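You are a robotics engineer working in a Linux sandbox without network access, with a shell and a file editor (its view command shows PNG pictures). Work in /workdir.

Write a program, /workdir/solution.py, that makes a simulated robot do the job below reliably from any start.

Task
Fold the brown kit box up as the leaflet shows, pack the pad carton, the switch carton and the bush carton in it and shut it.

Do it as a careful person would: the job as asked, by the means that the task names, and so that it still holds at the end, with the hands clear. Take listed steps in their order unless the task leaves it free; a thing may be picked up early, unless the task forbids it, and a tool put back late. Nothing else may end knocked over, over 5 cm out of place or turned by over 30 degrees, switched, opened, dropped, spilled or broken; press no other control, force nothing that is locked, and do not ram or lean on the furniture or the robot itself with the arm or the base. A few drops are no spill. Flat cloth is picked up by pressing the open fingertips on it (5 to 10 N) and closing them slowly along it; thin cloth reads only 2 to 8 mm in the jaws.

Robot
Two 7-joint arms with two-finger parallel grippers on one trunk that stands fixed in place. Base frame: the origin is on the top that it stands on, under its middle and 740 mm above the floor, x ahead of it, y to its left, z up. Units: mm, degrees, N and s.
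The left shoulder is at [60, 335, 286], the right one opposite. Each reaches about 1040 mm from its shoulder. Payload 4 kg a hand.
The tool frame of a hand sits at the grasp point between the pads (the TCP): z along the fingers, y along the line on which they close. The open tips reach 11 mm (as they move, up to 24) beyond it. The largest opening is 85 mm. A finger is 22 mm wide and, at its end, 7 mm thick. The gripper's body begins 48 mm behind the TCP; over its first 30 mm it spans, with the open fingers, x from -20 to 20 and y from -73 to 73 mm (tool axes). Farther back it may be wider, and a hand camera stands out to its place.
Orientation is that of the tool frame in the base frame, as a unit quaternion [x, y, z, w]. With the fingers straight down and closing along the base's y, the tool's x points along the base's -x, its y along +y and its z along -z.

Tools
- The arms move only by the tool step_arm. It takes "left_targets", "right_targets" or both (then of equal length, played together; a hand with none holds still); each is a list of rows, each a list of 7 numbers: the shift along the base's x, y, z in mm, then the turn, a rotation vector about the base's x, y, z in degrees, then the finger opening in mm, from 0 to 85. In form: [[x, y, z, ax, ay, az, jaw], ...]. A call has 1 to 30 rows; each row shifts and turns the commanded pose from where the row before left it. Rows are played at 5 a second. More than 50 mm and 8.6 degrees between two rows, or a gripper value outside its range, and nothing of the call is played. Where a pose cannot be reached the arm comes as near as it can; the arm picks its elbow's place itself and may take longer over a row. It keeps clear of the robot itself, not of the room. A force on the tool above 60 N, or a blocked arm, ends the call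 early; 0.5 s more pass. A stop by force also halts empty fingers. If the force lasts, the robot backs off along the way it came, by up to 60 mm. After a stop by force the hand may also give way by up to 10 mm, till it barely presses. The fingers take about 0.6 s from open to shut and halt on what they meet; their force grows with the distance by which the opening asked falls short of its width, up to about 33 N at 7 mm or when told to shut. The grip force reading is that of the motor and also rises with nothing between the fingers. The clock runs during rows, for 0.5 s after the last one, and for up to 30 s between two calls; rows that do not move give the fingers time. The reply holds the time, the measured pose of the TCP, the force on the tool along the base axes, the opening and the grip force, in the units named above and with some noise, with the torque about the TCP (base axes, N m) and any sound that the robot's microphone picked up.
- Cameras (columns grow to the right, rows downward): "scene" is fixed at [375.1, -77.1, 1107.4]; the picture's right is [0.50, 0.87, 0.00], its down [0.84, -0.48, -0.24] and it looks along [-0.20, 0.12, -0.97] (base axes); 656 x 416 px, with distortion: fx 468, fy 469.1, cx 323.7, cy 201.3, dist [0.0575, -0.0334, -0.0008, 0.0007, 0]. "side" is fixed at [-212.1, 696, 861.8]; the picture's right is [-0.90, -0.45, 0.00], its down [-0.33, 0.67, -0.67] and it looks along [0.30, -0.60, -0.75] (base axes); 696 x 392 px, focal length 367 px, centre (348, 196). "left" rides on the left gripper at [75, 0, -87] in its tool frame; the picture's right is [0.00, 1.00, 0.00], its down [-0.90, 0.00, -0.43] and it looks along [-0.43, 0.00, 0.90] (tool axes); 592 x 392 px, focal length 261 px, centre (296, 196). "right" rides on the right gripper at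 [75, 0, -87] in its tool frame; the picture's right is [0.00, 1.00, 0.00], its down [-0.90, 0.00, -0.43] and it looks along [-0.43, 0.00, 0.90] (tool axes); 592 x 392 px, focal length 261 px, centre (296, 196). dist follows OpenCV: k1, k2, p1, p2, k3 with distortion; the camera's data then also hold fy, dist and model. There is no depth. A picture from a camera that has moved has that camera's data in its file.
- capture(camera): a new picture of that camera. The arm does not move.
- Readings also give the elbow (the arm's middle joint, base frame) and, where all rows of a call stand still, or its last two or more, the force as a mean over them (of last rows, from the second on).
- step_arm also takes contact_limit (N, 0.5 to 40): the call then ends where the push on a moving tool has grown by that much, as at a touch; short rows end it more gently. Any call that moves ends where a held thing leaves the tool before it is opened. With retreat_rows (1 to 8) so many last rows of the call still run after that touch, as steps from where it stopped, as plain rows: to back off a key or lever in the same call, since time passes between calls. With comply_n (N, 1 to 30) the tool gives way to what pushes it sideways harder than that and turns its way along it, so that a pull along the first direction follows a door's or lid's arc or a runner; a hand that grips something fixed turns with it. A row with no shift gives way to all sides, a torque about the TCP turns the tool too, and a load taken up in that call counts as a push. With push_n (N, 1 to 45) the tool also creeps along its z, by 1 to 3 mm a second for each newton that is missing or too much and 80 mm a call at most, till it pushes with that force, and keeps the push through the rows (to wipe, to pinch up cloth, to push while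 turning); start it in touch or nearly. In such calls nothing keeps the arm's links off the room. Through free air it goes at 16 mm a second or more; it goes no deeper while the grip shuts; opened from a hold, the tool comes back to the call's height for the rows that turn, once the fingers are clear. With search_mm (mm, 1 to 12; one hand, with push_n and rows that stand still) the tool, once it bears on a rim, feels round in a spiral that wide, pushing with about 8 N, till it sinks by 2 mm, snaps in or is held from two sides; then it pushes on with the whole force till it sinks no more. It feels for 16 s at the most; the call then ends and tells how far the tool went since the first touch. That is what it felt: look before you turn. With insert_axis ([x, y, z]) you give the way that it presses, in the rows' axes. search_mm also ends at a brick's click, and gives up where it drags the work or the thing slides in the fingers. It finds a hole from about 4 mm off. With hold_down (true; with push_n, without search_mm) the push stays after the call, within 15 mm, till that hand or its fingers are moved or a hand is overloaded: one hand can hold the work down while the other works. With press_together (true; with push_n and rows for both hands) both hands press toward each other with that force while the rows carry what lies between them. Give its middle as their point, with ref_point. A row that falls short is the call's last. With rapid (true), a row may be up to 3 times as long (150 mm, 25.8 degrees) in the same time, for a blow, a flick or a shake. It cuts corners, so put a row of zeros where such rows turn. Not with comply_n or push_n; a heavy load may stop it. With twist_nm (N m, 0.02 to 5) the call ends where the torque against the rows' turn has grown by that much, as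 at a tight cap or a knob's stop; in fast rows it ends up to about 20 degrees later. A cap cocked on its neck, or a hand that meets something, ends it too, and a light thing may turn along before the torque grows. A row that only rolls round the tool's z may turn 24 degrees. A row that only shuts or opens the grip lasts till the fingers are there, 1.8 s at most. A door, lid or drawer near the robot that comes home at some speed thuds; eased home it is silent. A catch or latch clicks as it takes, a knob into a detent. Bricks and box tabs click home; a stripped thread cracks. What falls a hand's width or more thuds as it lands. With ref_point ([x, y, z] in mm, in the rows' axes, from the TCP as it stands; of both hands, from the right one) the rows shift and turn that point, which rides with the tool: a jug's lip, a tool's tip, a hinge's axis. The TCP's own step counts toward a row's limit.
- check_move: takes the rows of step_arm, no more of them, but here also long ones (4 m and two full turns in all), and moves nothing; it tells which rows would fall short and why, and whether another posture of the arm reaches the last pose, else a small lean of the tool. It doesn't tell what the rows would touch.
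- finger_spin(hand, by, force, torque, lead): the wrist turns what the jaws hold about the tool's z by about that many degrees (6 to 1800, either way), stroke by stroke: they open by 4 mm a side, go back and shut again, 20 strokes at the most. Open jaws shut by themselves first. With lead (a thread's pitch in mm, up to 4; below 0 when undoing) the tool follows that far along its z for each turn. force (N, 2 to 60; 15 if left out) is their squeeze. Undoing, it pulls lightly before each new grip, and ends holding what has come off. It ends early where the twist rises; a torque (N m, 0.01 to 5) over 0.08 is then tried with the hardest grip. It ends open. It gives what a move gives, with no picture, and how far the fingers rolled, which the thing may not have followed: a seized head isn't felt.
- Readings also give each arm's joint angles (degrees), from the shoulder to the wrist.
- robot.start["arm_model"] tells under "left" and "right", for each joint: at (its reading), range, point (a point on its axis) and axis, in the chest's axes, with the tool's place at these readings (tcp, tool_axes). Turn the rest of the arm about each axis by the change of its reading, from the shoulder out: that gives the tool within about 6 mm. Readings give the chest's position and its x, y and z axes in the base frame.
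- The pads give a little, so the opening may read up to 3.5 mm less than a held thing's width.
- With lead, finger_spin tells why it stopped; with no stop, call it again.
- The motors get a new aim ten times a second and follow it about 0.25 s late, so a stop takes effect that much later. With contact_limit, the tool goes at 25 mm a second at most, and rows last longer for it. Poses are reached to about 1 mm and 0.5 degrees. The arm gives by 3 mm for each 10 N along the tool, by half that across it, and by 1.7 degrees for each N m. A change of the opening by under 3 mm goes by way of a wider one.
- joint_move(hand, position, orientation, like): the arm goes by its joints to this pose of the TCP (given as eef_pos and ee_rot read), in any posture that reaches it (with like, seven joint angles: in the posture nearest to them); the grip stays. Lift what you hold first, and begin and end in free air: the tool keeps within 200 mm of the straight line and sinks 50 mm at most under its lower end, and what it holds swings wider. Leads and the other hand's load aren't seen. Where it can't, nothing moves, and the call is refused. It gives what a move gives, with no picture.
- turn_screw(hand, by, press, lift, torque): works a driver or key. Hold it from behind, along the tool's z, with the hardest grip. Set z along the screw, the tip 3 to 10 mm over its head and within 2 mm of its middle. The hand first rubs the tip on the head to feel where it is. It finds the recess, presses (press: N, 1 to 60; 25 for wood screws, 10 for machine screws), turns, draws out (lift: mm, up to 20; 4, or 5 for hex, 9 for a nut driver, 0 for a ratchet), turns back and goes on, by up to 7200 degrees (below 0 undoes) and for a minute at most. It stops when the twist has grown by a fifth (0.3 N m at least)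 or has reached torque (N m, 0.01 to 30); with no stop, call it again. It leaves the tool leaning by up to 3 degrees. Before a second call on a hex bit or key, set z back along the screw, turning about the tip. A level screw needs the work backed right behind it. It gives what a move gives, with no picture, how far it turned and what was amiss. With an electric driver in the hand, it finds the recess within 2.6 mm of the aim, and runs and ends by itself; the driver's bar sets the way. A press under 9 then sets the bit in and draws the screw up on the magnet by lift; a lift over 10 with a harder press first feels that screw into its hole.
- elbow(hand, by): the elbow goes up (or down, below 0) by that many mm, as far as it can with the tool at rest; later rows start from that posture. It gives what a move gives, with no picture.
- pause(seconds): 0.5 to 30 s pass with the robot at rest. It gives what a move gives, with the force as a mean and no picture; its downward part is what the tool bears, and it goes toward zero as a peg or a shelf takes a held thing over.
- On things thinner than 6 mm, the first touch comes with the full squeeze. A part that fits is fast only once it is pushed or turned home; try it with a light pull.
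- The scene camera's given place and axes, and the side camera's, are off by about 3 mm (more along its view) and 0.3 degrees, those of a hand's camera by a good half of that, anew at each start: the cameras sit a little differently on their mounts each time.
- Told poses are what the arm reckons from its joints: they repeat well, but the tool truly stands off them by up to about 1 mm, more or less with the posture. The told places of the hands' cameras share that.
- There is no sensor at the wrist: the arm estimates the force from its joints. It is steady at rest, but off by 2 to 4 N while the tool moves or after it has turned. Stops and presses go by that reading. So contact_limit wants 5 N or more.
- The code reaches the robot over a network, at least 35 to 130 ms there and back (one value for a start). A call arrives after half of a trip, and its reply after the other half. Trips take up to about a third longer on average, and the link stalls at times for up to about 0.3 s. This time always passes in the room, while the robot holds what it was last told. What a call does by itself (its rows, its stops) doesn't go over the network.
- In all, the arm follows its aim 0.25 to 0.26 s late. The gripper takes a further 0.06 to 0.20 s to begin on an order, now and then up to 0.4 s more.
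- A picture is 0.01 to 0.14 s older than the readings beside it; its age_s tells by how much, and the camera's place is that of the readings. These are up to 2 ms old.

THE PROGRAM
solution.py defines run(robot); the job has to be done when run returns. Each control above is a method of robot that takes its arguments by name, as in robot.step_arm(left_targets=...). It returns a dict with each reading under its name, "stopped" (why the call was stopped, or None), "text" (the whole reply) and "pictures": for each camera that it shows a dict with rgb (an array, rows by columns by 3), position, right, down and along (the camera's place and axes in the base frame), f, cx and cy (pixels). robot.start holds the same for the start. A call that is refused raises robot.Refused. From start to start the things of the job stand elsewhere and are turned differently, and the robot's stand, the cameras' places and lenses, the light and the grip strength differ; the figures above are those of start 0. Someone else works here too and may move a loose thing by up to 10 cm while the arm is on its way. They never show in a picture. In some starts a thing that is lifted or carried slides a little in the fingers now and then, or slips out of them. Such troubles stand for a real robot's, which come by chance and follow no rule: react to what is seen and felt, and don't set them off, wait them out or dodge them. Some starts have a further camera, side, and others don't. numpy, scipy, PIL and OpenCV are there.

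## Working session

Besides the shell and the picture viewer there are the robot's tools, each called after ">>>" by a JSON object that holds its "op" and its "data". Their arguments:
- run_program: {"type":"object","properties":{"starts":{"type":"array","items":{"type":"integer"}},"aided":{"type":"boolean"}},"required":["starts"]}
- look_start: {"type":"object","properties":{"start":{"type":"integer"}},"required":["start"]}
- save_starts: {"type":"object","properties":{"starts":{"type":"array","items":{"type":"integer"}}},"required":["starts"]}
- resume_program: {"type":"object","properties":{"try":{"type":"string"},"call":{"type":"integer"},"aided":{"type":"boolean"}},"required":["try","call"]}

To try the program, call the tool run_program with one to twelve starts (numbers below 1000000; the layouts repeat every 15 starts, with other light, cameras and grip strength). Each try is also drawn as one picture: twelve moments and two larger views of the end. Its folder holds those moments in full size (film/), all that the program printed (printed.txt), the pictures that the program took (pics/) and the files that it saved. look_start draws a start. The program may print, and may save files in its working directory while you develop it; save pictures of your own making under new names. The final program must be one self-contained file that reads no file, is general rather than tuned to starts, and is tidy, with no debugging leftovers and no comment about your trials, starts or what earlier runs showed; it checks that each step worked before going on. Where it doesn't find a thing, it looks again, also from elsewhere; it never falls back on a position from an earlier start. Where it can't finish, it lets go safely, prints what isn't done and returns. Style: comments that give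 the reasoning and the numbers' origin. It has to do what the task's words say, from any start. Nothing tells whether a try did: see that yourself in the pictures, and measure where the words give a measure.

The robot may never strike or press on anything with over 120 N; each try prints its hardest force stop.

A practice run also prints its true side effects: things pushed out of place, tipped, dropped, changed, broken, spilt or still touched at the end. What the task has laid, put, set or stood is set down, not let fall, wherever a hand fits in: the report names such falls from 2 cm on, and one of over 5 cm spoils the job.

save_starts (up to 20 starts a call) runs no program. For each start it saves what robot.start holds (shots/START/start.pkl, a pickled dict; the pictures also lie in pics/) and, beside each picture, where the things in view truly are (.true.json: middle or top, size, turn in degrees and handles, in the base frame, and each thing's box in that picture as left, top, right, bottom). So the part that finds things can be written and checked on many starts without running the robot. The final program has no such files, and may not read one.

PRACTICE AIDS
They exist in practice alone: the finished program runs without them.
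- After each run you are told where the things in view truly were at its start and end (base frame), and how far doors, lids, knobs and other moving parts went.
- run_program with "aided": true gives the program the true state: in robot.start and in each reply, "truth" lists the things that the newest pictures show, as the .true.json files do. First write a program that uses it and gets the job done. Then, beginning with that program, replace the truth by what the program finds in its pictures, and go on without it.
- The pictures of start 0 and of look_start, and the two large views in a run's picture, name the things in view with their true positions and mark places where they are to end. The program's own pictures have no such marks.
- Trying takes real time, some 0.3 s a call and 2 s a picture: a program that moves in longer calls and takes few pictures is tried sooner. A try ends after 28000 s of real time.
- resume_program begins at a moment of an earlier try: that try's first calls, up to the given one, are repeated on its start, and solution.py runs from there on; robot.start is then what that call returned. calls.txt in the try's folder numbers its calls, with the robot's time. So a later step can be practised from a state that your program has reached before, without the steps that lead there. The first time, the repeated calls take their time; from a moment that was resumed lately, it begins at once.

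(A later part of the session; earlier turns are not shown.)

```bash
cd /workdir && ls && wc -l src/*.py *.py
```

```text
build
dev.py
e.py
f
kin.py
l2
lay.py
lg
maps.py
pics
prim.py
runs
sh
shots
sim.py
solution.py
src
start0
t0.py
t0b.py
t1.py
t2.py
tmp
vis.py
   133 src/p1_geometry.py
   329 src/p2_arm.py
    90 src/p3_box.py
   205 src/p4_jobs.py
    30 src/x_dev.py
    62 dev.py
     6 e.py
    46 kin.py
    14 lay.py
    11 maps.py
    87 prim.py
   121 sim.py
   872 solution.py
    18 t0.py
    23 t0b.py
    23 t1.py
    18 t2.py
    22 vis.py
  2110 total
```

```bash
cd /workdir && cat src/p1_geometry.py src/p2_arm.py
```

```text
import itertools
import re
from collections import namedtuple

import cv2
import numpy as np
from scipy import ndimage, optimize
from scipy.spatial.distance import cdist
from scipy.spatial.transform import Rotation

# ---------------------------------------------------------------- geometry

X, Y, Z = np.eye(3)
HANDS = ("left", "right")
OTHER = {"left": "right", "right": "left"}
Pose = namedtuple("Pose", "p R jaw")  # a hand: TCP, tool axes as columns, opening


class Trouble(Exception):
    """A step could not be done."""


def _turn(degrees, i, j):
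    a = np.radians(degrees)
    m = np.zeros(np.shape(a) + (3, 3))
    m[..., 3 - i - j, 3 - i - j] = 1
    m[..., i, i] = m[..., j, j] = np.cos(a)
    m[..., j, i] = np.sin(a)
    m[..., i, j] = -m[..., j, i]
    return m


def rx(degrees):
    return _turn(degrees, 1, 2)


def ry(degrees):
    return _turn(degrees, 2, 0)


def rz(degrees):
    return _turn(degrees, 0, 1)


def about(axis, degrees):
    return Rotation.from_rotvec(np.asarray(axis, float) * degrees, degrees=True).as_matrix()


def sin(degrees):
    return np.sin(np.radians(degrees))


def cos(degrees):
    return np.cos(np.radians(degrees))


def atan2(y, x):
    return np.degrees(np.arctan2(y, x))


def acos(x):
    return np.degrees(np.arccos(np.clip(x, -1, 1)))


def wrap(degrees):
    return (degrees + 180) % 360 - 180


def norm(v):
    return np.sqrt(np.einsum("...i,...i->...", v, v))


def unit(v):
    v = np.asarray(v, float)
    return v / np.maximum(norm(v), 1e-9)[..., None]


def turn_between(r0, r1):
    return Rotation.from_matrix(r1 @ r0.T).as_rotvec(degrees=True)


class Place(namedtuple("Place", "x y yaw")):
    """Where a thing lies on the bench."""

    def to_base(self, points):
        return np.asarray(points, float) @ rz(self.yaw).T + [self.x, self.y, 0]

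    def from_base(self, points):
        return (np.asarray(points, float) - [self.x, self.y, 0]) @ rz(self.yaw)

    def pose(self, pose):
        return Pose(self.to_base(pose.p), rz(self.yaw) @ pose.R, pose.jaw)


def between(a, b, mm, degrees, jaw=85.0):
    """The poses after a up to b, in steps no longer than those given."""
    turn = turn_between(a.R, b.R)
    n = int(max(norm(b.p - a.p) / mm, norm(turn) / degrees, abs(b.jaw - a.jaw) / jaw)) + 1
    return [Pose(a.p + (b.p - a.p) * t, about(turn, t) @ a.R, a.jaw + (b.jaw - a.jaw) * t)
            for t in np.arange(1, n + 1) / n]


def filled(path, mm=25.0, degrees=8.0):
    return path[:1] + [p for a, b in zip(path, path[1:]) for p in between(a, b, mm, degrees)]


def stacked(paths):
    """Paths of equal length as one Pose of arrays (step, path, ...)."""
    return Pose(*(np.array([[pose[k] for pose in step] for step in zip(*paths)]) for k in range(3)))


def shifted(pose, by):
    return Pose(pose.p + by, pose.R, pose.jaw)


def reach(jaw):
    """How far the fingertips stand beyond the TCP: they swing on links of 57.5 mm,
    from 11 mm when open to 24 mm when shut."""
    return np.sqrt(57.5 ** 2 - (jaw / 2 - 5.5) ** 2) - 33.0


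def tip_at(point, axes, jaw, y=0.0, x=0.0):
    """The pose that puts the spot (x, y) of the fingertips' plane at a point."""
    return Pose(np.asarray(point, float) - axes @ [x, y, reach(jaw)], axes, float(jaw))


def facing(z, x):
    """Tool axes with the fingers along z and the camera towards x."""
    z = unit(z)
    x = unit(x - z * np.dot(x, z))
    return np.column_stack([x, np.cross(z, x), z])


# ---------------------------------------------------------------- the arms

# From robot.start["arm_model"] turned back to zero. The right arm is the left one's
# mirror image and has the same readings.
SHOULDER = np.array([60.0, 330.0, 285.7])
UPPER = np.array([0.0, 11.75, 420.76])
FORE = np.array([0.0, -12.9, 314.36])
WRIST_TO_TCP = 309.5
LOW = np.array([-175.0, -126, -175, 2, -175, -117, -175])
HIGH = np.array([175.0, 126, 175, 145, 175, 117, 175])
MIRROR = {"left": np.ones(3), "right": np.array([1.0, -1.0, 1.0])}

# Balls (x, y, z, radius; tool frame) that cover the hand, as measured in pictures:
# palm, body, wrist, the block behind, the camera and the wide housing over the camera.
HAND_BALLS = np.array([
    [0, 0, -68, 27], [0, 0, -108, 43], [0, 0, -150, 43], [0, 0, -200, 43], [0, 0, -255, 48],
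    [-42, 0, -93, 25], [80, 0, -98, 24], [58, 26, -150, 28], [58, -26, -150, 28]], float)
ARM_RADII = np.array([52.0, 52, 52, 54, 62, 50, 48, 46, 56])
RADII = np.r_[ARM_RADII, HAND_BALLS[:, 3], [13, 13, 21, 21, 20, 20]]
TIPS = slice(18, 20)
Options = namedtuple("Options", "path q merit")

# The robot's fixed parts as rods (end, end, radius), as measured in pictures: the two
# arms' columns, and the camera post's foot, plate, pole and head.
STAND = [((60, 330, 0), (60, 330, 290), 54), ((60, -330, 0), (60, -330, 290), 54),
         ((0, 0, 0), (0, 0, 35), 50), ((-110, 16, 88), (50, 16, 88), 21),
         ((-110, -16, 88), (50, -16, 88), 21), ((-10, 0, 100), (-205, 0, 950), 24),
         ((-190, -60, 1000), (-190, 60, 1000), 70)]


def forward(hand, q):
    """Elbow, wrist, TCP and tool axes at joint angles q (any number of postures)."""
    q, m = np.asarray(q, float), MIRROR[hand]
    a = rz(-q[..., 0]) @ ry(q[..., 1])
    b = a @ rz(q[..., 2]) @ ry(q[..., 3])
    tool = b @ rz(q[..., 4]) @ ry(q[..., 5]) @ rz(q[..., 6] + 180)
    elbow = SHOULDER + a @ UPPER
    wrist = elbow + b @ FORE
    return elbow * m, wrist * m, (wrist + WRIST_TO_TCP * tool[..., 2]) * m, tool * m * m[:, None]


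def postures(hand, p, axes, swivels):
    """Joint angles (..., posture, joint) for any number of poses, with the elbow swung out of
    the upright by each of some angles and the wrist bent either way. A pose out of reach gets
    an elbow that is past its range."""
    m, swivel = MIRROR[hand], np.asarray(swivels, float)[:, None]
    tool = (axes * m * m[:, None])[..., None, :, :]
    aim = wrist = p[..., None, :] * m - WRIST_TO_TCP * tool[..., 2] - SHOULDER
    for _ in range(3):  # the links' small sideways offsets are taken up by iterating
        line, d = unit(aim), np.clip(norm(aim), 110, 735)[..., None]
        side = unit(np.cross(Z, line))
        along = (UPPER[2] ** 2 - FORE[2] ** 2 + d * d) / (2 * d)
        elbow = along * line + np.sqrt(UPPER[2] ** 2 - along ** 2) * (
            cos(swivel) * np.cross(line, side) + sin(swivel) * side)
        q1, q2 = -atan2(elbow[..., 1], elbow[..., 0]), acos(elbow[..., 2] / UPPER[2])
        a = rz(-q1) @ ry(q2)
        fore = np.einsum("...ji,...j->...i", a, line * d - elbow)
        q3, q4 = atan2(fore[..., 1], fore[..., 0]), acos(fore[..., 2] / FORE[2])
        b = a @ rz(q3) @ ry(q4)
        aim = wrist - UPPER[1] * a[..., 1] - FORE[1] * b[..., 1]
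    c = np.swapaxes(b, -1, -2) @ tool * [-1, -1, 1]
    return np.concatenate([np.stack(
        [q1, q2, q3, q4, atan2(way * c[..., 1, 2], way * c[..., 0, 2]), way * acos(c[..., 2, 2]),
         atan2(way * c[..., 2, 1], -way * c[..., 2, 0])], -1) for way in (1, -1)], -2)


def compliance(hand, q):
    """How far the TCP gives (mm) for each newton: the 0.3 mm of the robot's description, and
    more at full stretch, where the four large joints yield (1100 N m a radian, as measured)."""
    levers = (forward(hand, q + 0.01 * np.eye(7)[:4])[2] - forward(hand, q)[2]) / np.radians(0.01)
    return 0.3 * np.eye(3) + levers.T @ levers / 1100e3


def joint_room(q):
    """Degrees left to the nearest end of a joint's range. The folded elbow's count double
    (that limit is one of distance alone), and a nearly straight elbow counts as an end."""
    room = np.minimum(q - LOW, HIGH - q)
    room[..., 3] = np.minimum(q[..., 3] - 12, 2 * (HIGH[3] - q[..., 3]))
    return room.min(-1)


def follow(hand, q, path):
    """The joint angles (pose, posture, joint) that step_arm takes along a path from each of
    the postures q: it moves the joints as little as it can. Also each posture's worst miss."""
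    m, q = MIRROR[hand], np.array(q, float)
    trace, miss = [], np.zeros(len(q))
    for pose in path:
        tool = pose.R * m * m[:, None]
        aim = pose.p * m - WRIST_TO_TCP * tool[:, 2]
        for _ in range(3):
            frames = [rz(-q[:, 0])]
            for k, turn in enumerate((ry, rz, ry, rz, ry, rz), 1):
                frames.append(frames[-1] @ turn(q[:, k]))
            axes = np.stack([f[..., 1 if k % 2 else 2] for k, f in enumerate(frames)], 1)
            axes[:, 0] *= -1
            fore = frames[3] @ FORE
            arm = frames[1] @ UPPER + fore
            levers = np.stack([arm, arm, fore, fore, 0 * arm, 0 * arm, 0 * arm], 1)
            jacobian = np.concatenate([np.cross(axes, levers) / 300, axes], 2)
            d = tool @ np.swapaxes(frames[6] * [-1, -1, 1], 1, 2)
            twist = np.stack([d[:, 2, 1] - d[:, 1, 2], d[:, 0, 2] - d[:, 2, 0],
                              d[:, 1, 0] - d[:, 0, 1]], 1) / 2
            error = np.concatenate([(aim - SHOULDER - arm) / 300, twist], 1)
            square = np.swapaxes(jacobian, 1, 2) @ jacobian + 1e-3 * np.eye(6)
            q = q + np.degrees((jacobian @ np.linalg.solve(square, error[..., None]))[..., 0])
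        miss = np.maximum(miss, 300 * norm(error))
        trace.append(q)
    return np.array(trace), miss


def hand_balls(p, axes, jaw):
    """The middles of the balls that cover a hand; the last six are tips and knuckles."""
    jaw = np.asarray(jaw, float)
    fingers = [np.stack([0 * jaw, way * y, z], -1)
               for y, z in ((jaw / 2 + 4, reach(jaw) - 14), (jaw / 2 + 16, reach(jaw) - 48),
                            (46 + jaw / 6, -62 - jaw / 5)) for way in (1, -1)]
    fixed = np.broadcast_to(HAND_BALLS[:, :3], jaw.shape + (len(HAND_BALLS), 3))
    local = np.concatenate([fixed, np.stack(fingers, -2)], -2)
    return local @ np.swapaxes(axes, -1, -2) + p[..., None, :]


def arm_balls(hand, q, jaw):
    """The middles of the balls (RADII) that cover an arm and its hand."""
    elbow, wrist, p, axes = forward(hand, q)
    shoulder = SHOULDER * MIRROR[hand]
    links = [shoulder + (elbow - shoulder) * t for t in (0.2, 0.4, 0.6, 0.8, 1.0)]
    links += [elbow + (wrist - elbow) * t for t in (0.25, 0.5, 0.75, 1.0)]
    return np.concatenate([np.stack(links, -2), hand_balls(p, axes, jaw)], -2)


def to_rod(points, a, b):
    d, w = np.subtract(b, a, dtype=float), points - a
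    t = np.clip(np.einsum("...i,...i->...", w, d) / norm(d) ** 2, 0, 1)
    return norm(w - t[..., None] * d)


def to_balls(points, middles, radii):
    """Each point's distance from the nearest of some balls."""
    return (cdist(points.reshape(-1, 3), middles) - radii).min(-1).reshape(points.shape[:-1])


class Room:
    """What the arms keep clear of: the bench, the robot's stand, and convex blocks (the
    leaflet, the wall), each given by its faces as rows of outward normal and offset."""

    def __init__(self):
        self.blocks = {}

    def gaps(self, points):
        gap = np.min([to_rod(points, a, b) - r for a, b, r in STAND], 0)
        for faces in self.blocks.values():
            gap = np.minimum(gap, (points @ faces[:, :3].T - faces[:, 3]).max(-1))
        return gap

    def clearance(self, hand, q, jaw, others=(), floor=None):
        """The least gap between an arm and the room, itself and other sets of balls. Without
        a floor to stay over, the fingers may touch the bench and the hand come close to it."""
        balls = arm_balls(hand, q, jaw)
        gap = self.gaps(balls)
        gap[..., :2] = 500  # the upper arm grows out of its column
        upper = to_rod(balls[..., 9:, :], SHOULDER * MIRROR[hand], balls[..., 4:5, :]) - 50
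        gap[..., 9:] = np.minimum(gap[..., 9:], upper)
        if floor is None:
            height = balls[..., 2] + 20
            height[..., TIPS] = 500
        else:
            height = balls[..., 2] - floor
        gap = np.minimum(gap, height)
        for middles, radii in others:
            gap = np.minimum(gap, to_balls(balls, middles, radii))
        return (gap - RADII).min(-1)

    def merit(self, hand, q, jaw, others=()):
        """How good a run of postures (step, ..., joint) is: below 0 it can't be played, at 1
        there is ample room both in the joints and round the arm."""
        leap = np.abs(np.diff(q, axis=0, prepend=q[:1])).max((0, -1))
        merit = np.minimum((joint_room(q).min(0) - 3) / 17, np.minimum((100 - leap) / 40, 1))
        fit = merit > 0
        if fit.any():
            jaw = np.broadcast_to(jaw, q.shape[:-1])
            gap = self.clearance(hand, q[:, fit], jaw[:, fit], others).min(0)
            merit[fit] = np.minimum(merit[fit], (gap - 6) / 34)
        return merit

    def options(self, hand, paths, others=(), swivels=(-35, 0, 35)):
        """The ways in which an arm could play any of some paths (a Pose of arrays: step, path),
        reckoned with the elbow's swing held fixed: each one's path, postures and merit."""
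        span = norm(paths.p - WRIST_TO_TCP * paths.R[..., 2] - SHOULDER * MIRROR[hand])
        near = np.nonzero((span.min(0) > 240) & (span.max(0) < 730))[0]
        q = postures(hand, paths.p[:, near], paths.R[:, near], swivels)
        merit = self.merit(hand, q, paths.jaw[:, near, None], others)
        path, posture = np.nonzero(merit > 0)
        return Options(near[path], q[:, path, posture], merit[path, posture])

    def rehearse(self, hand, q, path, others=()):
        """The postures that an arm will really go through along a path, and their merit."""
        path = filled(path)
        trace, miss = follow(hand, [q], path)
        merit = self.merit(hand, trace, np.array([[pose.jaw] for pose in path]), others)
        leap = np.abs(np.diff(trace, axis=0, prepend=trace[:1])).max()
        return trace[:, 0], min(merit[0], 2 - miss[0], (40 - leap) / 20)

    def way(self, hand, q0, q1, jaw, others, floor):
        """Postures that lead from q0 to q1 by straight lines in the joints: two random trees
        are grown till they meet, and the result is cut short. None if there is no way."""
        ends = np.array([q0, q1])
        end_gaps = self.clearance(hand, ends, jaw, others, floor)

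        def free(a, b):
            line = np.linspace(a, b, int(np.abs(b - a).max() / 2.5) + 2)
            # 35 mm are asked for, less close to an end that has less itself.
            near_end = end_gaps - 2 + 0.6 * np.abs(line[:, None] - ends).max(-1)
            wanted = np.minimum(35, near_end.min(1))
            return (self.clearance(hand, line, jaw, others, floor) >= wanted).all()

        def branch(tree, k):
            return [] if k is None else branch(tree, tree[k][1]) + [tree[k][0]]

        def nearest(tree, q):
            return int(norm((np.array([node for node, _ in tree]) - q) * weight).argmin())

        if free(q0, q1):
            return [q0, q1]
        weight = np.array([1, 1.5, 1, 1.2, 0.6, 0.8, 0.3])
        chance = np.random.default_rng(0)
        trees = [[(q0, None)], [(q1, None)]]
        for n in range(3000):
            grown, other = trees[n % 2], trees[1 - n % 2]
            aim = q0 + (q1 - q0) * chance.random(7) + chance.normal(0, 15 + n / 60, 7)
            aim[[1, 3]] *= chance.uniform(0.3, 1.0, 2)  # the free space is overhead
            aim = np.clip(aim, LOW + 8, HIGH - 8)
            k = nearest(grown, aim)
            step = aim - grown[k][0]
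            new = grown[k][0] + step * min(1, chance.uniform(15, 70) / np.abs(step).max())
            if not free(grown[k][0], new):
                continue
            grown.append((new, k))
            k = nearest(other, new)
            if free(new, other[k][0]):
                found = branch(grown, len(grown) - 1) + branch(other, k)[::-1]
                found = found[::-1] if n % 2 else found
                short, k = [q0], 0
                while k < len(found) - 1:
                    k = next(j for j in range(len(found) - 1, k, -1)
                             if j == k + 1 or free(found[k], found[j]))
                    short.append(found[k])
                return short
        return None


class Arms:
    """Moves the robot, and keeps track of the poses that it has been told."""

    def __init__(self, robot, room):
        self.robot, self.room = robot, room
        self.reply = robot.pause(seconds=0.5)
        self.told = {hand: self.measured(hand) for hand in HANDS}

    def measured(self, hand):
        return Pose(np.array(self.reply[hand + "_eef_pos"]),
                    Rotation.from_quat(self.reply[hand + "_ee_rot"]).as_matrix(),
                    float(np.clip(self.reply[hand + "_width"], 0, 85)))

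    def joints(self, hand):
        return np.array(self.reply[hand + "_joint angles"])

    def force(self, hand):
        return np.array(self.reply[hand + "_wrist_force"])

    def balls(self, hand):
        return arm_balls(hand, self.joints(hand), self.told[hand].jaw), RADII

    def wait(self, seconds):
        self.reply = self.robot.pause(seconds=seconds)

    def resync(self, hand):
        self.told[hand] = self.measured(hand)._replace(jaw=self.told[hand].jaw)

    def play(self, hand, path, mm=10.0, degrees=5.0, jaw=12.0, rest=0, **options):
        """Take a hand through some poses, by at most so much a row. True if it got to the
        end, False if it was stopped or a pose was out of its reach."""
        poses = [p for a, b in zip([self.told[hand]] + path, path)
                 for p in between(a, b, mm, degrees, jaw)] + [path[-1]] * rest
        while poses:
            poses = between(self.told[hand], poses[0], 45, 8) + poses[1:]
            batch, poses = poses[:30], poses[30:]
            rows = [[*(b.p - a.p).tolist(), *turn_between(a.R, b.R).tolist(),
                     float(np.clip(b.jaw, 0, 85))] for a, b in zip([self.told[hand]] + batch, batch)]
            self.reply = self.robot.step_arm(**{hand + "_targets": rows}, **options)
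            self.told[hand], text = batch[-1], self.reply["text"]
            if self.reply["stopped"] or "out of reach" in text:
                row = re.search(r"stopped in row (\d+)", text)
                done = min(int(row.group(1)), len(batch)) if row else len(batch)
                self.told[hand] = batch[done - 1]
                self.resync(hand)
                if "left the tool" not in text:
                    return False
                poses = batch[done - 1:] + poses  # card that was only pressed on is reported too
        return True

    def travel(self, hand, pose, q, things, floor=25.0):
        """Go through free air to a pose in the posture q, clear of some sets of balls."""
        others = [self.balls(OTHER[hand])] + list(things)
        jaw = self.told[hand].jaw
        way = self.room.way(hand, self.joints(hand), q, jaw, others, floor)
        if way is None:
            raise Trouble("the %s arm finds no free way" % hand)
        for a, b in zip(way, way[1:]):
            # joint_move picks its own way; over short hops that is the straight one.
            hops = np.linspace(a, b, int(np.abs((b - a) * [1, 1, 1, 1, 1, 1, 0.4]).max() / 45) + 2)
            for hop in hops[1:] if np.abs(b - a).max() > 1 else []:
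                self.hop(hand, hop)
        if norm(self.told[hand].p - pose.p) > 0.5 or abs(jaw - pose.jaw) > 0.5:
            self.play(hand, [pose], jaw=30)

    def hop(self, hand, q):
        _, _, p, axes = forward(hand, q)
        try:
            self.reply = self.robot.joint_move(
                hand=hand, position=p.tolist(), like=q.tolist(),
                orientation=Rotation.from_matrix(axes).as_quat().tolist())
        except self.robot.Refused as why:
            raise Trouble("the %s arm can't move there: %s" % (hand, why))
        self.told[hand] = Pose(p, axes, self.told[hand].jaw)
        if self.reply["stopped"]:
            self.resync(hand)
            raise Trouble("the %s arm was stopped on its way" % hand)
```

```bash
cd /workdir && cat src/p3_box.py src/p4_jobs.py
```

```text
# ---------------------------------------------------------------- the box

# The flat blank as measured in the hand cameras' pictures. Box frame: the origin is under the
# middle of the floor, x points to the right side and y to the lid. The card is 3 mm thick and
# bends about its middle. pivot is a point of a panel's crease, out leads away from the crease.
CARD = 3.0
Panel = namedtuple("Panel", "parent pivot out length outline")


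def _panels():
    def across(half):
        return half + [(-x, y) for x, y in half[::-1]]

    table = {
        "floor": (None, (0, 0), (0, 1), across([(96.5, -86.5), (96.5, 86.9)])),
        "front wall": ("floor", (0, -86.5), (0, -1), across([(97.5, -139.6), (97.5, -86.5)])),
        "wall top": ("front wall", (0, -139.6), (0, -1), across([(93.5, -146.4), (93.5, -139.6)])),
        "inner wall": ("wall top", (0, -146.4), (0, -1), across([(91.5, -197.5), (93.5, -146.4)])),
        "back wall": ("floor", (0, 86.9), (0, 1), across([(97, 86.9), (97, 139.8)])),
        "lid": ("back wall", (0, 139.8), (0, 1), across([(92.2, 139.8), (92.2, 302.7)])),
        "flap": ("lid", (0, 302.7), (0, 1), across([(86, 302.7), (76, 346.7)]))}
    ear = [(100, 83.2), (148.3, 83.2), (148.3, 125), (138, 142.5), (100, 142.5)]
    wing = [(92.2, 146), (100, 147), (110, 154), (120, 165), (136, 194), (136, 277), (92.2, 295)]
    side = [(96.5, -84.5), (149.7, -84.5), (149.7, 84.5), (96.5, 84.5)]
    for which, s in (("left", -1), ("right", 1)):
        table[which + " side"] = ("floor", (96.5 * s, 0), (s, 0), np.multiply(side, [s, 1])[::s])
        table[which + " wing"] = ("lid", (92.2 * s, 235), (s, 0), np.multiply(wing, [s, 1])[::s])
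        for end, e in (("front", -1), ("back", 1)):
            table["%s %s ear" % (which, end)] = (which + " side", (96.5 * s, 83.2 * e), (0, e),
                                                 np.multiply(ear, [s, e])[::s * e])
    panels = {}
    for name, (parent, pivot, out, outline) in table.items():
        pivot, out = np.r_[pivot, CARD / 2], np.r_[out, 0.0]
        outline = np.c_[outline, np.full(len(outline), CARD / 2)]
        panels[name] = Panel(parent, pivot, out, ((outline - pivot) @ out).max(), outline)
    return panels


PANELS = _panels()


def frames(angles):
    """For each panel, the turn and the shift that take it from the flat blank to its place
    when the creases are at these angles (flat where none is given)."""
    found = {"floor": (np.eye(3), np.zeros(3))}
    for name, panel in PANELS.items():
        if panel.parent:
            turn, shift = found[panel.parent]
            own = turn @ about(np.cross(panel.out, Z), angles.get(name, 0.0))
            found[name] = own, shift + (turn - own) @ panel.pivot
    return found


def _dots(outline, step=14.0):
    rim = [a + (b - a) * t for a, b in zip(outline, np.roll(outline, -1, 0))
           for t in np.linspace(0, 1, int(norm(b - a) / step) + 1, endpoint=False)]
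    low, high = outline.min(0), outline.max(0)
    inner = [(x, y, CARD / 2) for x in np.arange(low[0], high[0], 1.6 * step)
             for y in np.arange(low[1], high[1], 1.6 * step)
             if cv2.pointPolygonTest(outline[:, :2].astype(np.float32), (x, y), True) > 8]
    return np.array(rim + inner)


DOTS = {name: _dots(panel.outline) for name, panel in PANELS.items()}


def card_dots(*states, above=-1.0):
    """Dots all over the card (box frame) in each of these states, above a height."""
    dots = np.vstack([DOTS[name] @ turn.T + shift
                      for angles in states for name, (turn, shift) in frames(angles).items()])
    return np.unique(dots[dots[:, 2] > above].round(), axis=0)


class Crease:
    """A panel's crease as it lies in the box frame. Its points are given by how far they are
    out (along the unfolded panel), up (where the panel points at 90 degrees) and along it."""

    def __init__(self, name, angles):
        panel = PANELS[name]
        turn, shift = frames(angles)[panel.parent]
        self.origin, self.out, self.up = turn @ panel.pivot + shift, turn @ panel.out, turn @ Z
        self.axis = np.cross(self.out, self.up)

    def point(self, out, up, along=0.0):
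        return self.origin + out * self.out + up * self.up + along * self.axis

    def ray(self, degrees):
        return cos(degrees) * self.out + sin(degrees) * self.up


# ---------------------------------------------------------------- the folds

class Pusher:
    """Shut fingers that push a panel with their flank, the stiff way of the fingers. They lean
    along the crease as wanted, and 4 degrees inward so that the leading edge is the lowest."""

    def __init__(self, crease, along, lean, flip):
        self.crease, self.along, self.lean, self.flip = crease, along, lean, flip
        self.axes = facing(-cos(lean) * crease.ray(94) - sin(lean) * crease.axis, flip * crease.ray(4))
        self.low = -np.sign(round(self.axes[:, 1] @ crease.up, 3))

    def at(self, out, up, flank=1, along=None):
        """The tips' leading (1) or trailing (-1) edge at a point."""
        point = self.crease.point(out, up, self.along if along is None else along)
        return tip_at(point, self.axes, 0, 7 * self.low, -11 * self.flip * flank)

    def against(self, hinge, angle, length, inset=16.0, gap=0.0, along=None):
        """Against the outside of a panel that points at an angle from a hinge (out, up): the
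        flank on its edge while it overhangs, then the tips on its face, inset from the edge."""
        if angle < 90:
            spot = length * cos(angle) + gap, max(-hinge[1], length * sin(angle) - inset)
        else:
            spot = (length - inset) * cos(angle), (length - inset) * sin(angle)
        face = np.add(hinge, spot) + CARD / 2 * np.array([sin(angle), max(0, -cos(angle))])
        return self.at(*face, 1 if angle < 184 else -1, along)

    def astride(self, out, up, twist):
        """Open fingers at the front wall: the lower one's flank holds the inner wall in, and a
        twist brings the upper one over the wall's top."""
        point = self.crease.point(out, up - 92 * abs(sin(self.lean)), 18 * np.sign(self.lean))
        axes = rz(twist * np.sign(self.lean)).T @ self.axes
        return tip_at(point, axes, 85, 49.5 * self.low, 11 * self.flip)


class Sweeper:
    """Shut fingers that swing an ear round, 38 mm from its crease and 28 mm down from its top."""

    def __init__(self, crease, axes):
        self.crease, self.axes = crease, axes
        self.hull = np.array([[x, y * way, z] for x in (-11, 11) for way in (-1, 1)
                              for y, z in ((7, 0), (13, -8), (13, -30))]) @ axes.T

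    def at(self, angle, gap=0.0):
        c = self.crease
        return self.against(c.point(0, 0, 24 * np.sign(c.axis[2])) + 38 * c.ray(angle),
                            c.ray(angle + 90), gap)

    def against(self, touch, ahead, gap):
        return tip_at(touch - ((self.hull @ ahead).max() + CARD / 2 + gap) * ahead, self.axes, 0)

    def nudge(self):
        """Round the corner and against the side, which the ear's fold has pushed outward."""
        c = self.crease
        return [self.against(c.point(out, 0, 36 * np.sign(c.axis[2])), c.up, gap)
                for out, gap in ((40, 18), (-25, 18), (-25, -4), (-25, 12))]


def pressing(spot, azimuth, tilt, flip):
    """Shut fingers that press on a spot with an edge of their tips, leaning to an azimuth."""
    away = rz(azimuth) @ X
    return tip_at(spot, facing(-cos(tilt) * Z - sin(tilt) * away, -flip * away), 0, 0, -11 * flip)


def _holds(xs, ys, z=CARD, azimuths=range(0, 360, 30), tilts=((25, 1), (25, -1), (42, 1))):
    return [[shifted(pose, 75 * Z), pose] for pose in (
        pressing((x, y, z), azimuth, tilt, flip) for x in xs for y in ys
        for azimuth in azimuths for tilt, flip in tilts)]


HOLDS = {"floor": _holds((-40, 0, 40), (-30, 50)), "lid": _holds((-25, 0, 25), (180, 220)),
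         "rim": _holds((-50, -25, 0, 25, 50), (-84,), 56, (270,),
                       list(itertools.product((15, 25, 35), (1, -1))))}
HOLD_STACKS = {panel: stacked(paths) for panel, paths in HOLDS.items()}


class Job:
    """A piece of work for one hand while the other holds a panel down: the ways to do it, each
    one's main poses (box frame), and the states that the card goes through."""

    def __init__(self, hold, ways, outline, states):
        self.hold, self.ways, self.paths = hold, ways, [outline(way) for way in ways]
        self.stack, self.card = stacked(self.paths), card_dots(*states)
        self.raised = self.card[self.card[:, 2] > 8]
        if hold:
            balls = hand_balls(*HOLD_STACKS[hold])[1]
            self.hold_merit = (to_balls(balls, self.raised, CARD / 2) - RADII[9:]).min(1) / 12
            if hold == "rim":
                self.hold_merit[:] = 1


def pushers(crease, alongs, leans=(0, 15, -15, 30, -30)):
    return [Pusher(crease, along, lean, flip) for lean in leans for along in alongs for flip in (1, -1)]


def sweep(angles, name, top):
    return [{**angles, name: angle} for angle in np.linspace(angles.get(name, 0), top, 6)]


def link(length, angle):
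    return length * np.array([cos(angle), sin(angle)])


def fold_job(angles, name, top):
    length = PANELS[name].length
    alongs = (0, 18, -18) if "wing" in name else (0, 30, -30)
    return Job(PANELS[name].parent, pushers(Crease(name, angles), alongs), lambda way: [
        way.at(length + 10, 85), way.at(length + 10, 0),
        *(way.against((0, 0), angle, length) for angle in (45, 90, top))], sweep(angles, name, top))


def ear_job(angles, name, top):
    ways = [Sweeper(Crease(name, angles), about(rz(azimuth) @ X, tilt) @ facing(-Z, rz(roll) @ X))
            for tilt, azimuth in [(0, 0)] + [(22, a) for a in range(0, 360, 45)]
            for roll in (0, 90, 180, 270)]
    now = angles[name]
    return Job("floor", ways, lambda way: [
        shifted(way.at(now, 10), 65 * Z), way.at(now, 10), way.at(60), way.at(110), way.at(top),
        *way.nudge()[1:2] * ("front" in name)], sweep(angles, name, top))


# Front wall, wall top and inner wall (degrees) and the tips' inset, on the way over. The inner
# crease is folded first and goes soft. Then the wall top stays steep and carries the tabs clear
# over the floor; folded first itself, it would jam them on the floor short of their slots.
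ROLL = ((0, 20, 34, 13), (0, 20, 60, 13), (0, 20, 88, 16), (10, 22, 80, 14), (30, 25, 78, 12),
        (55, 25, 78, 9), (80, 25, 78, 4), (90, 30, 80, 21), (90, 45, 85, 16))


def roll_path(way):
    end = 18 * np.sign(way.lean)
    return [way.against(link(53.1, a) + link(6.8, a + b), a + b + c, 51.1, inset, along=end)
            for a, b, c, inset in ROLL] + [way.at(-17, 28, -1, end), way.at(-7, 22, -1, end)]


def roll_job(angles):
    ways = pushers(Crease("front wall", angles), (0, 53, -53), (28, -28, 23, -23, 34, -34))
    states = [{**angles, "front wall": a, "wall top": b, "inner wall": c} for a, b, c, _ in ROLL[::2]]
    return Job("floor", ways, lambda way: [way.at(124, 85), way.at(124, 0), *roll_path(way)[6::2],
                                           way.astride(-7, 56, 15)], states)


def raise_path(way, start=0):
    return [way.against(link(52.9, a), a + 34, 163) for a in np.linspace(start, 92, 8)]


def raise_job(angles):
    return Job("floor", pushers(Crease("back wall", angles), (0, 50, -50)),
               lambda way: [way.at(228, 85), way.at(228, 0), *raise_path(way)[1::2]],
               sweep({**angles, "lid": 25}, "back wall", 92) + [{**angles, "lid": 12}])


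def shut_path(way, last=90):
    return [way.against(link(52.9, 91), 90 + a, 163, 34 - a / 6) for a in np.linspace(20, last, 7)]


def shut_job(angles):
    back, lid = angles["back wall"], angles["lid"]

    def outline(way):
        behind = way.against(link(52.9, back), back + lid, 163, 25, 25)
        return [shifted(behind, 45 * Z), behind, *shut_path(way, 76)[::2]]

    return Job("rim", pushers(Crease("back wall", angles), (0, 45, -45)), outline,
               [angles] + sweep({**angles, "back wall": 90}, "lid", 90))


Plan = namedtuple("Plan", "merit hand way q hold hold_q")


def plans(room, job, place, now=None, enough=1.0, cache=None):
    """Ways to share a job out between the arms with the box at a place, the best first.
    Of equally good ones, those that move the joints least from where they are now are liked."""
    def effort(hand, q):
        return 0 * q[..., 0] if now is None else np.abs(q - now[hand]).max(-1) / 1500

    found, cache = [], {} if cache is None else cache
    for hand in HANDS:
        other = OTHER[hand]
        work = room.options(hand, place.pose(job.stack))
        if not len(work.path):
            continue
        if (other, job.hold) not in cache:
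            holds = room.options(other, place.pose(HOLD_STACKS[job.hold]))
            cache[other, job.hold] = holds, arm_balls(other, holds.q[1], 0.0)
        holds, hold_balls = cache[other, job.hold]
        hold_merit = np.minimum(holds.merit, job.hold_merit[holds.path])
        cost = effort(hand, work.q[0]) + 0.15 * work.path / len(job.ways)
        best = 0.0
        for k in np.argsort(cost - work.merit)[:12]:
            usable = np.nonzero(hold_merit > max(best - 0.2, 0))[0]
            if not len(usable) or work.merit[k] < best - 0.2 or (now is None and best >= enough):
                break
            balls = arm_balls(hand, work.q[:, k], job.stack.jaw[:, work.path[k]])
            gap = (to_balls(hold_balls[usable], balls.reshape(-1, 3), np.tile(RADII, len(balls)))
                   - RADII).min(1)
            merit = np.minimum(np.minimum(hold_merit[usable], work.merit[k]), (gap - 8) / 34)
            liking = merit - cost[k] - effort(other, holds.q[1, usable])
            i = usable[liking.argmax()]
            best = max(best, merit[liking.argmax()])
            found.append((liking.max(), Plan(merit[liking.argmax()], hand, work.path[k], work.q[0, k],
                                             holds.path[i], holds.q[0, i])))
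        if now is None and best >= enough:
            break
    return [plan for _, plan in sorted(found, key=lambda f: -f[0]) if plan.merit > 0]
```

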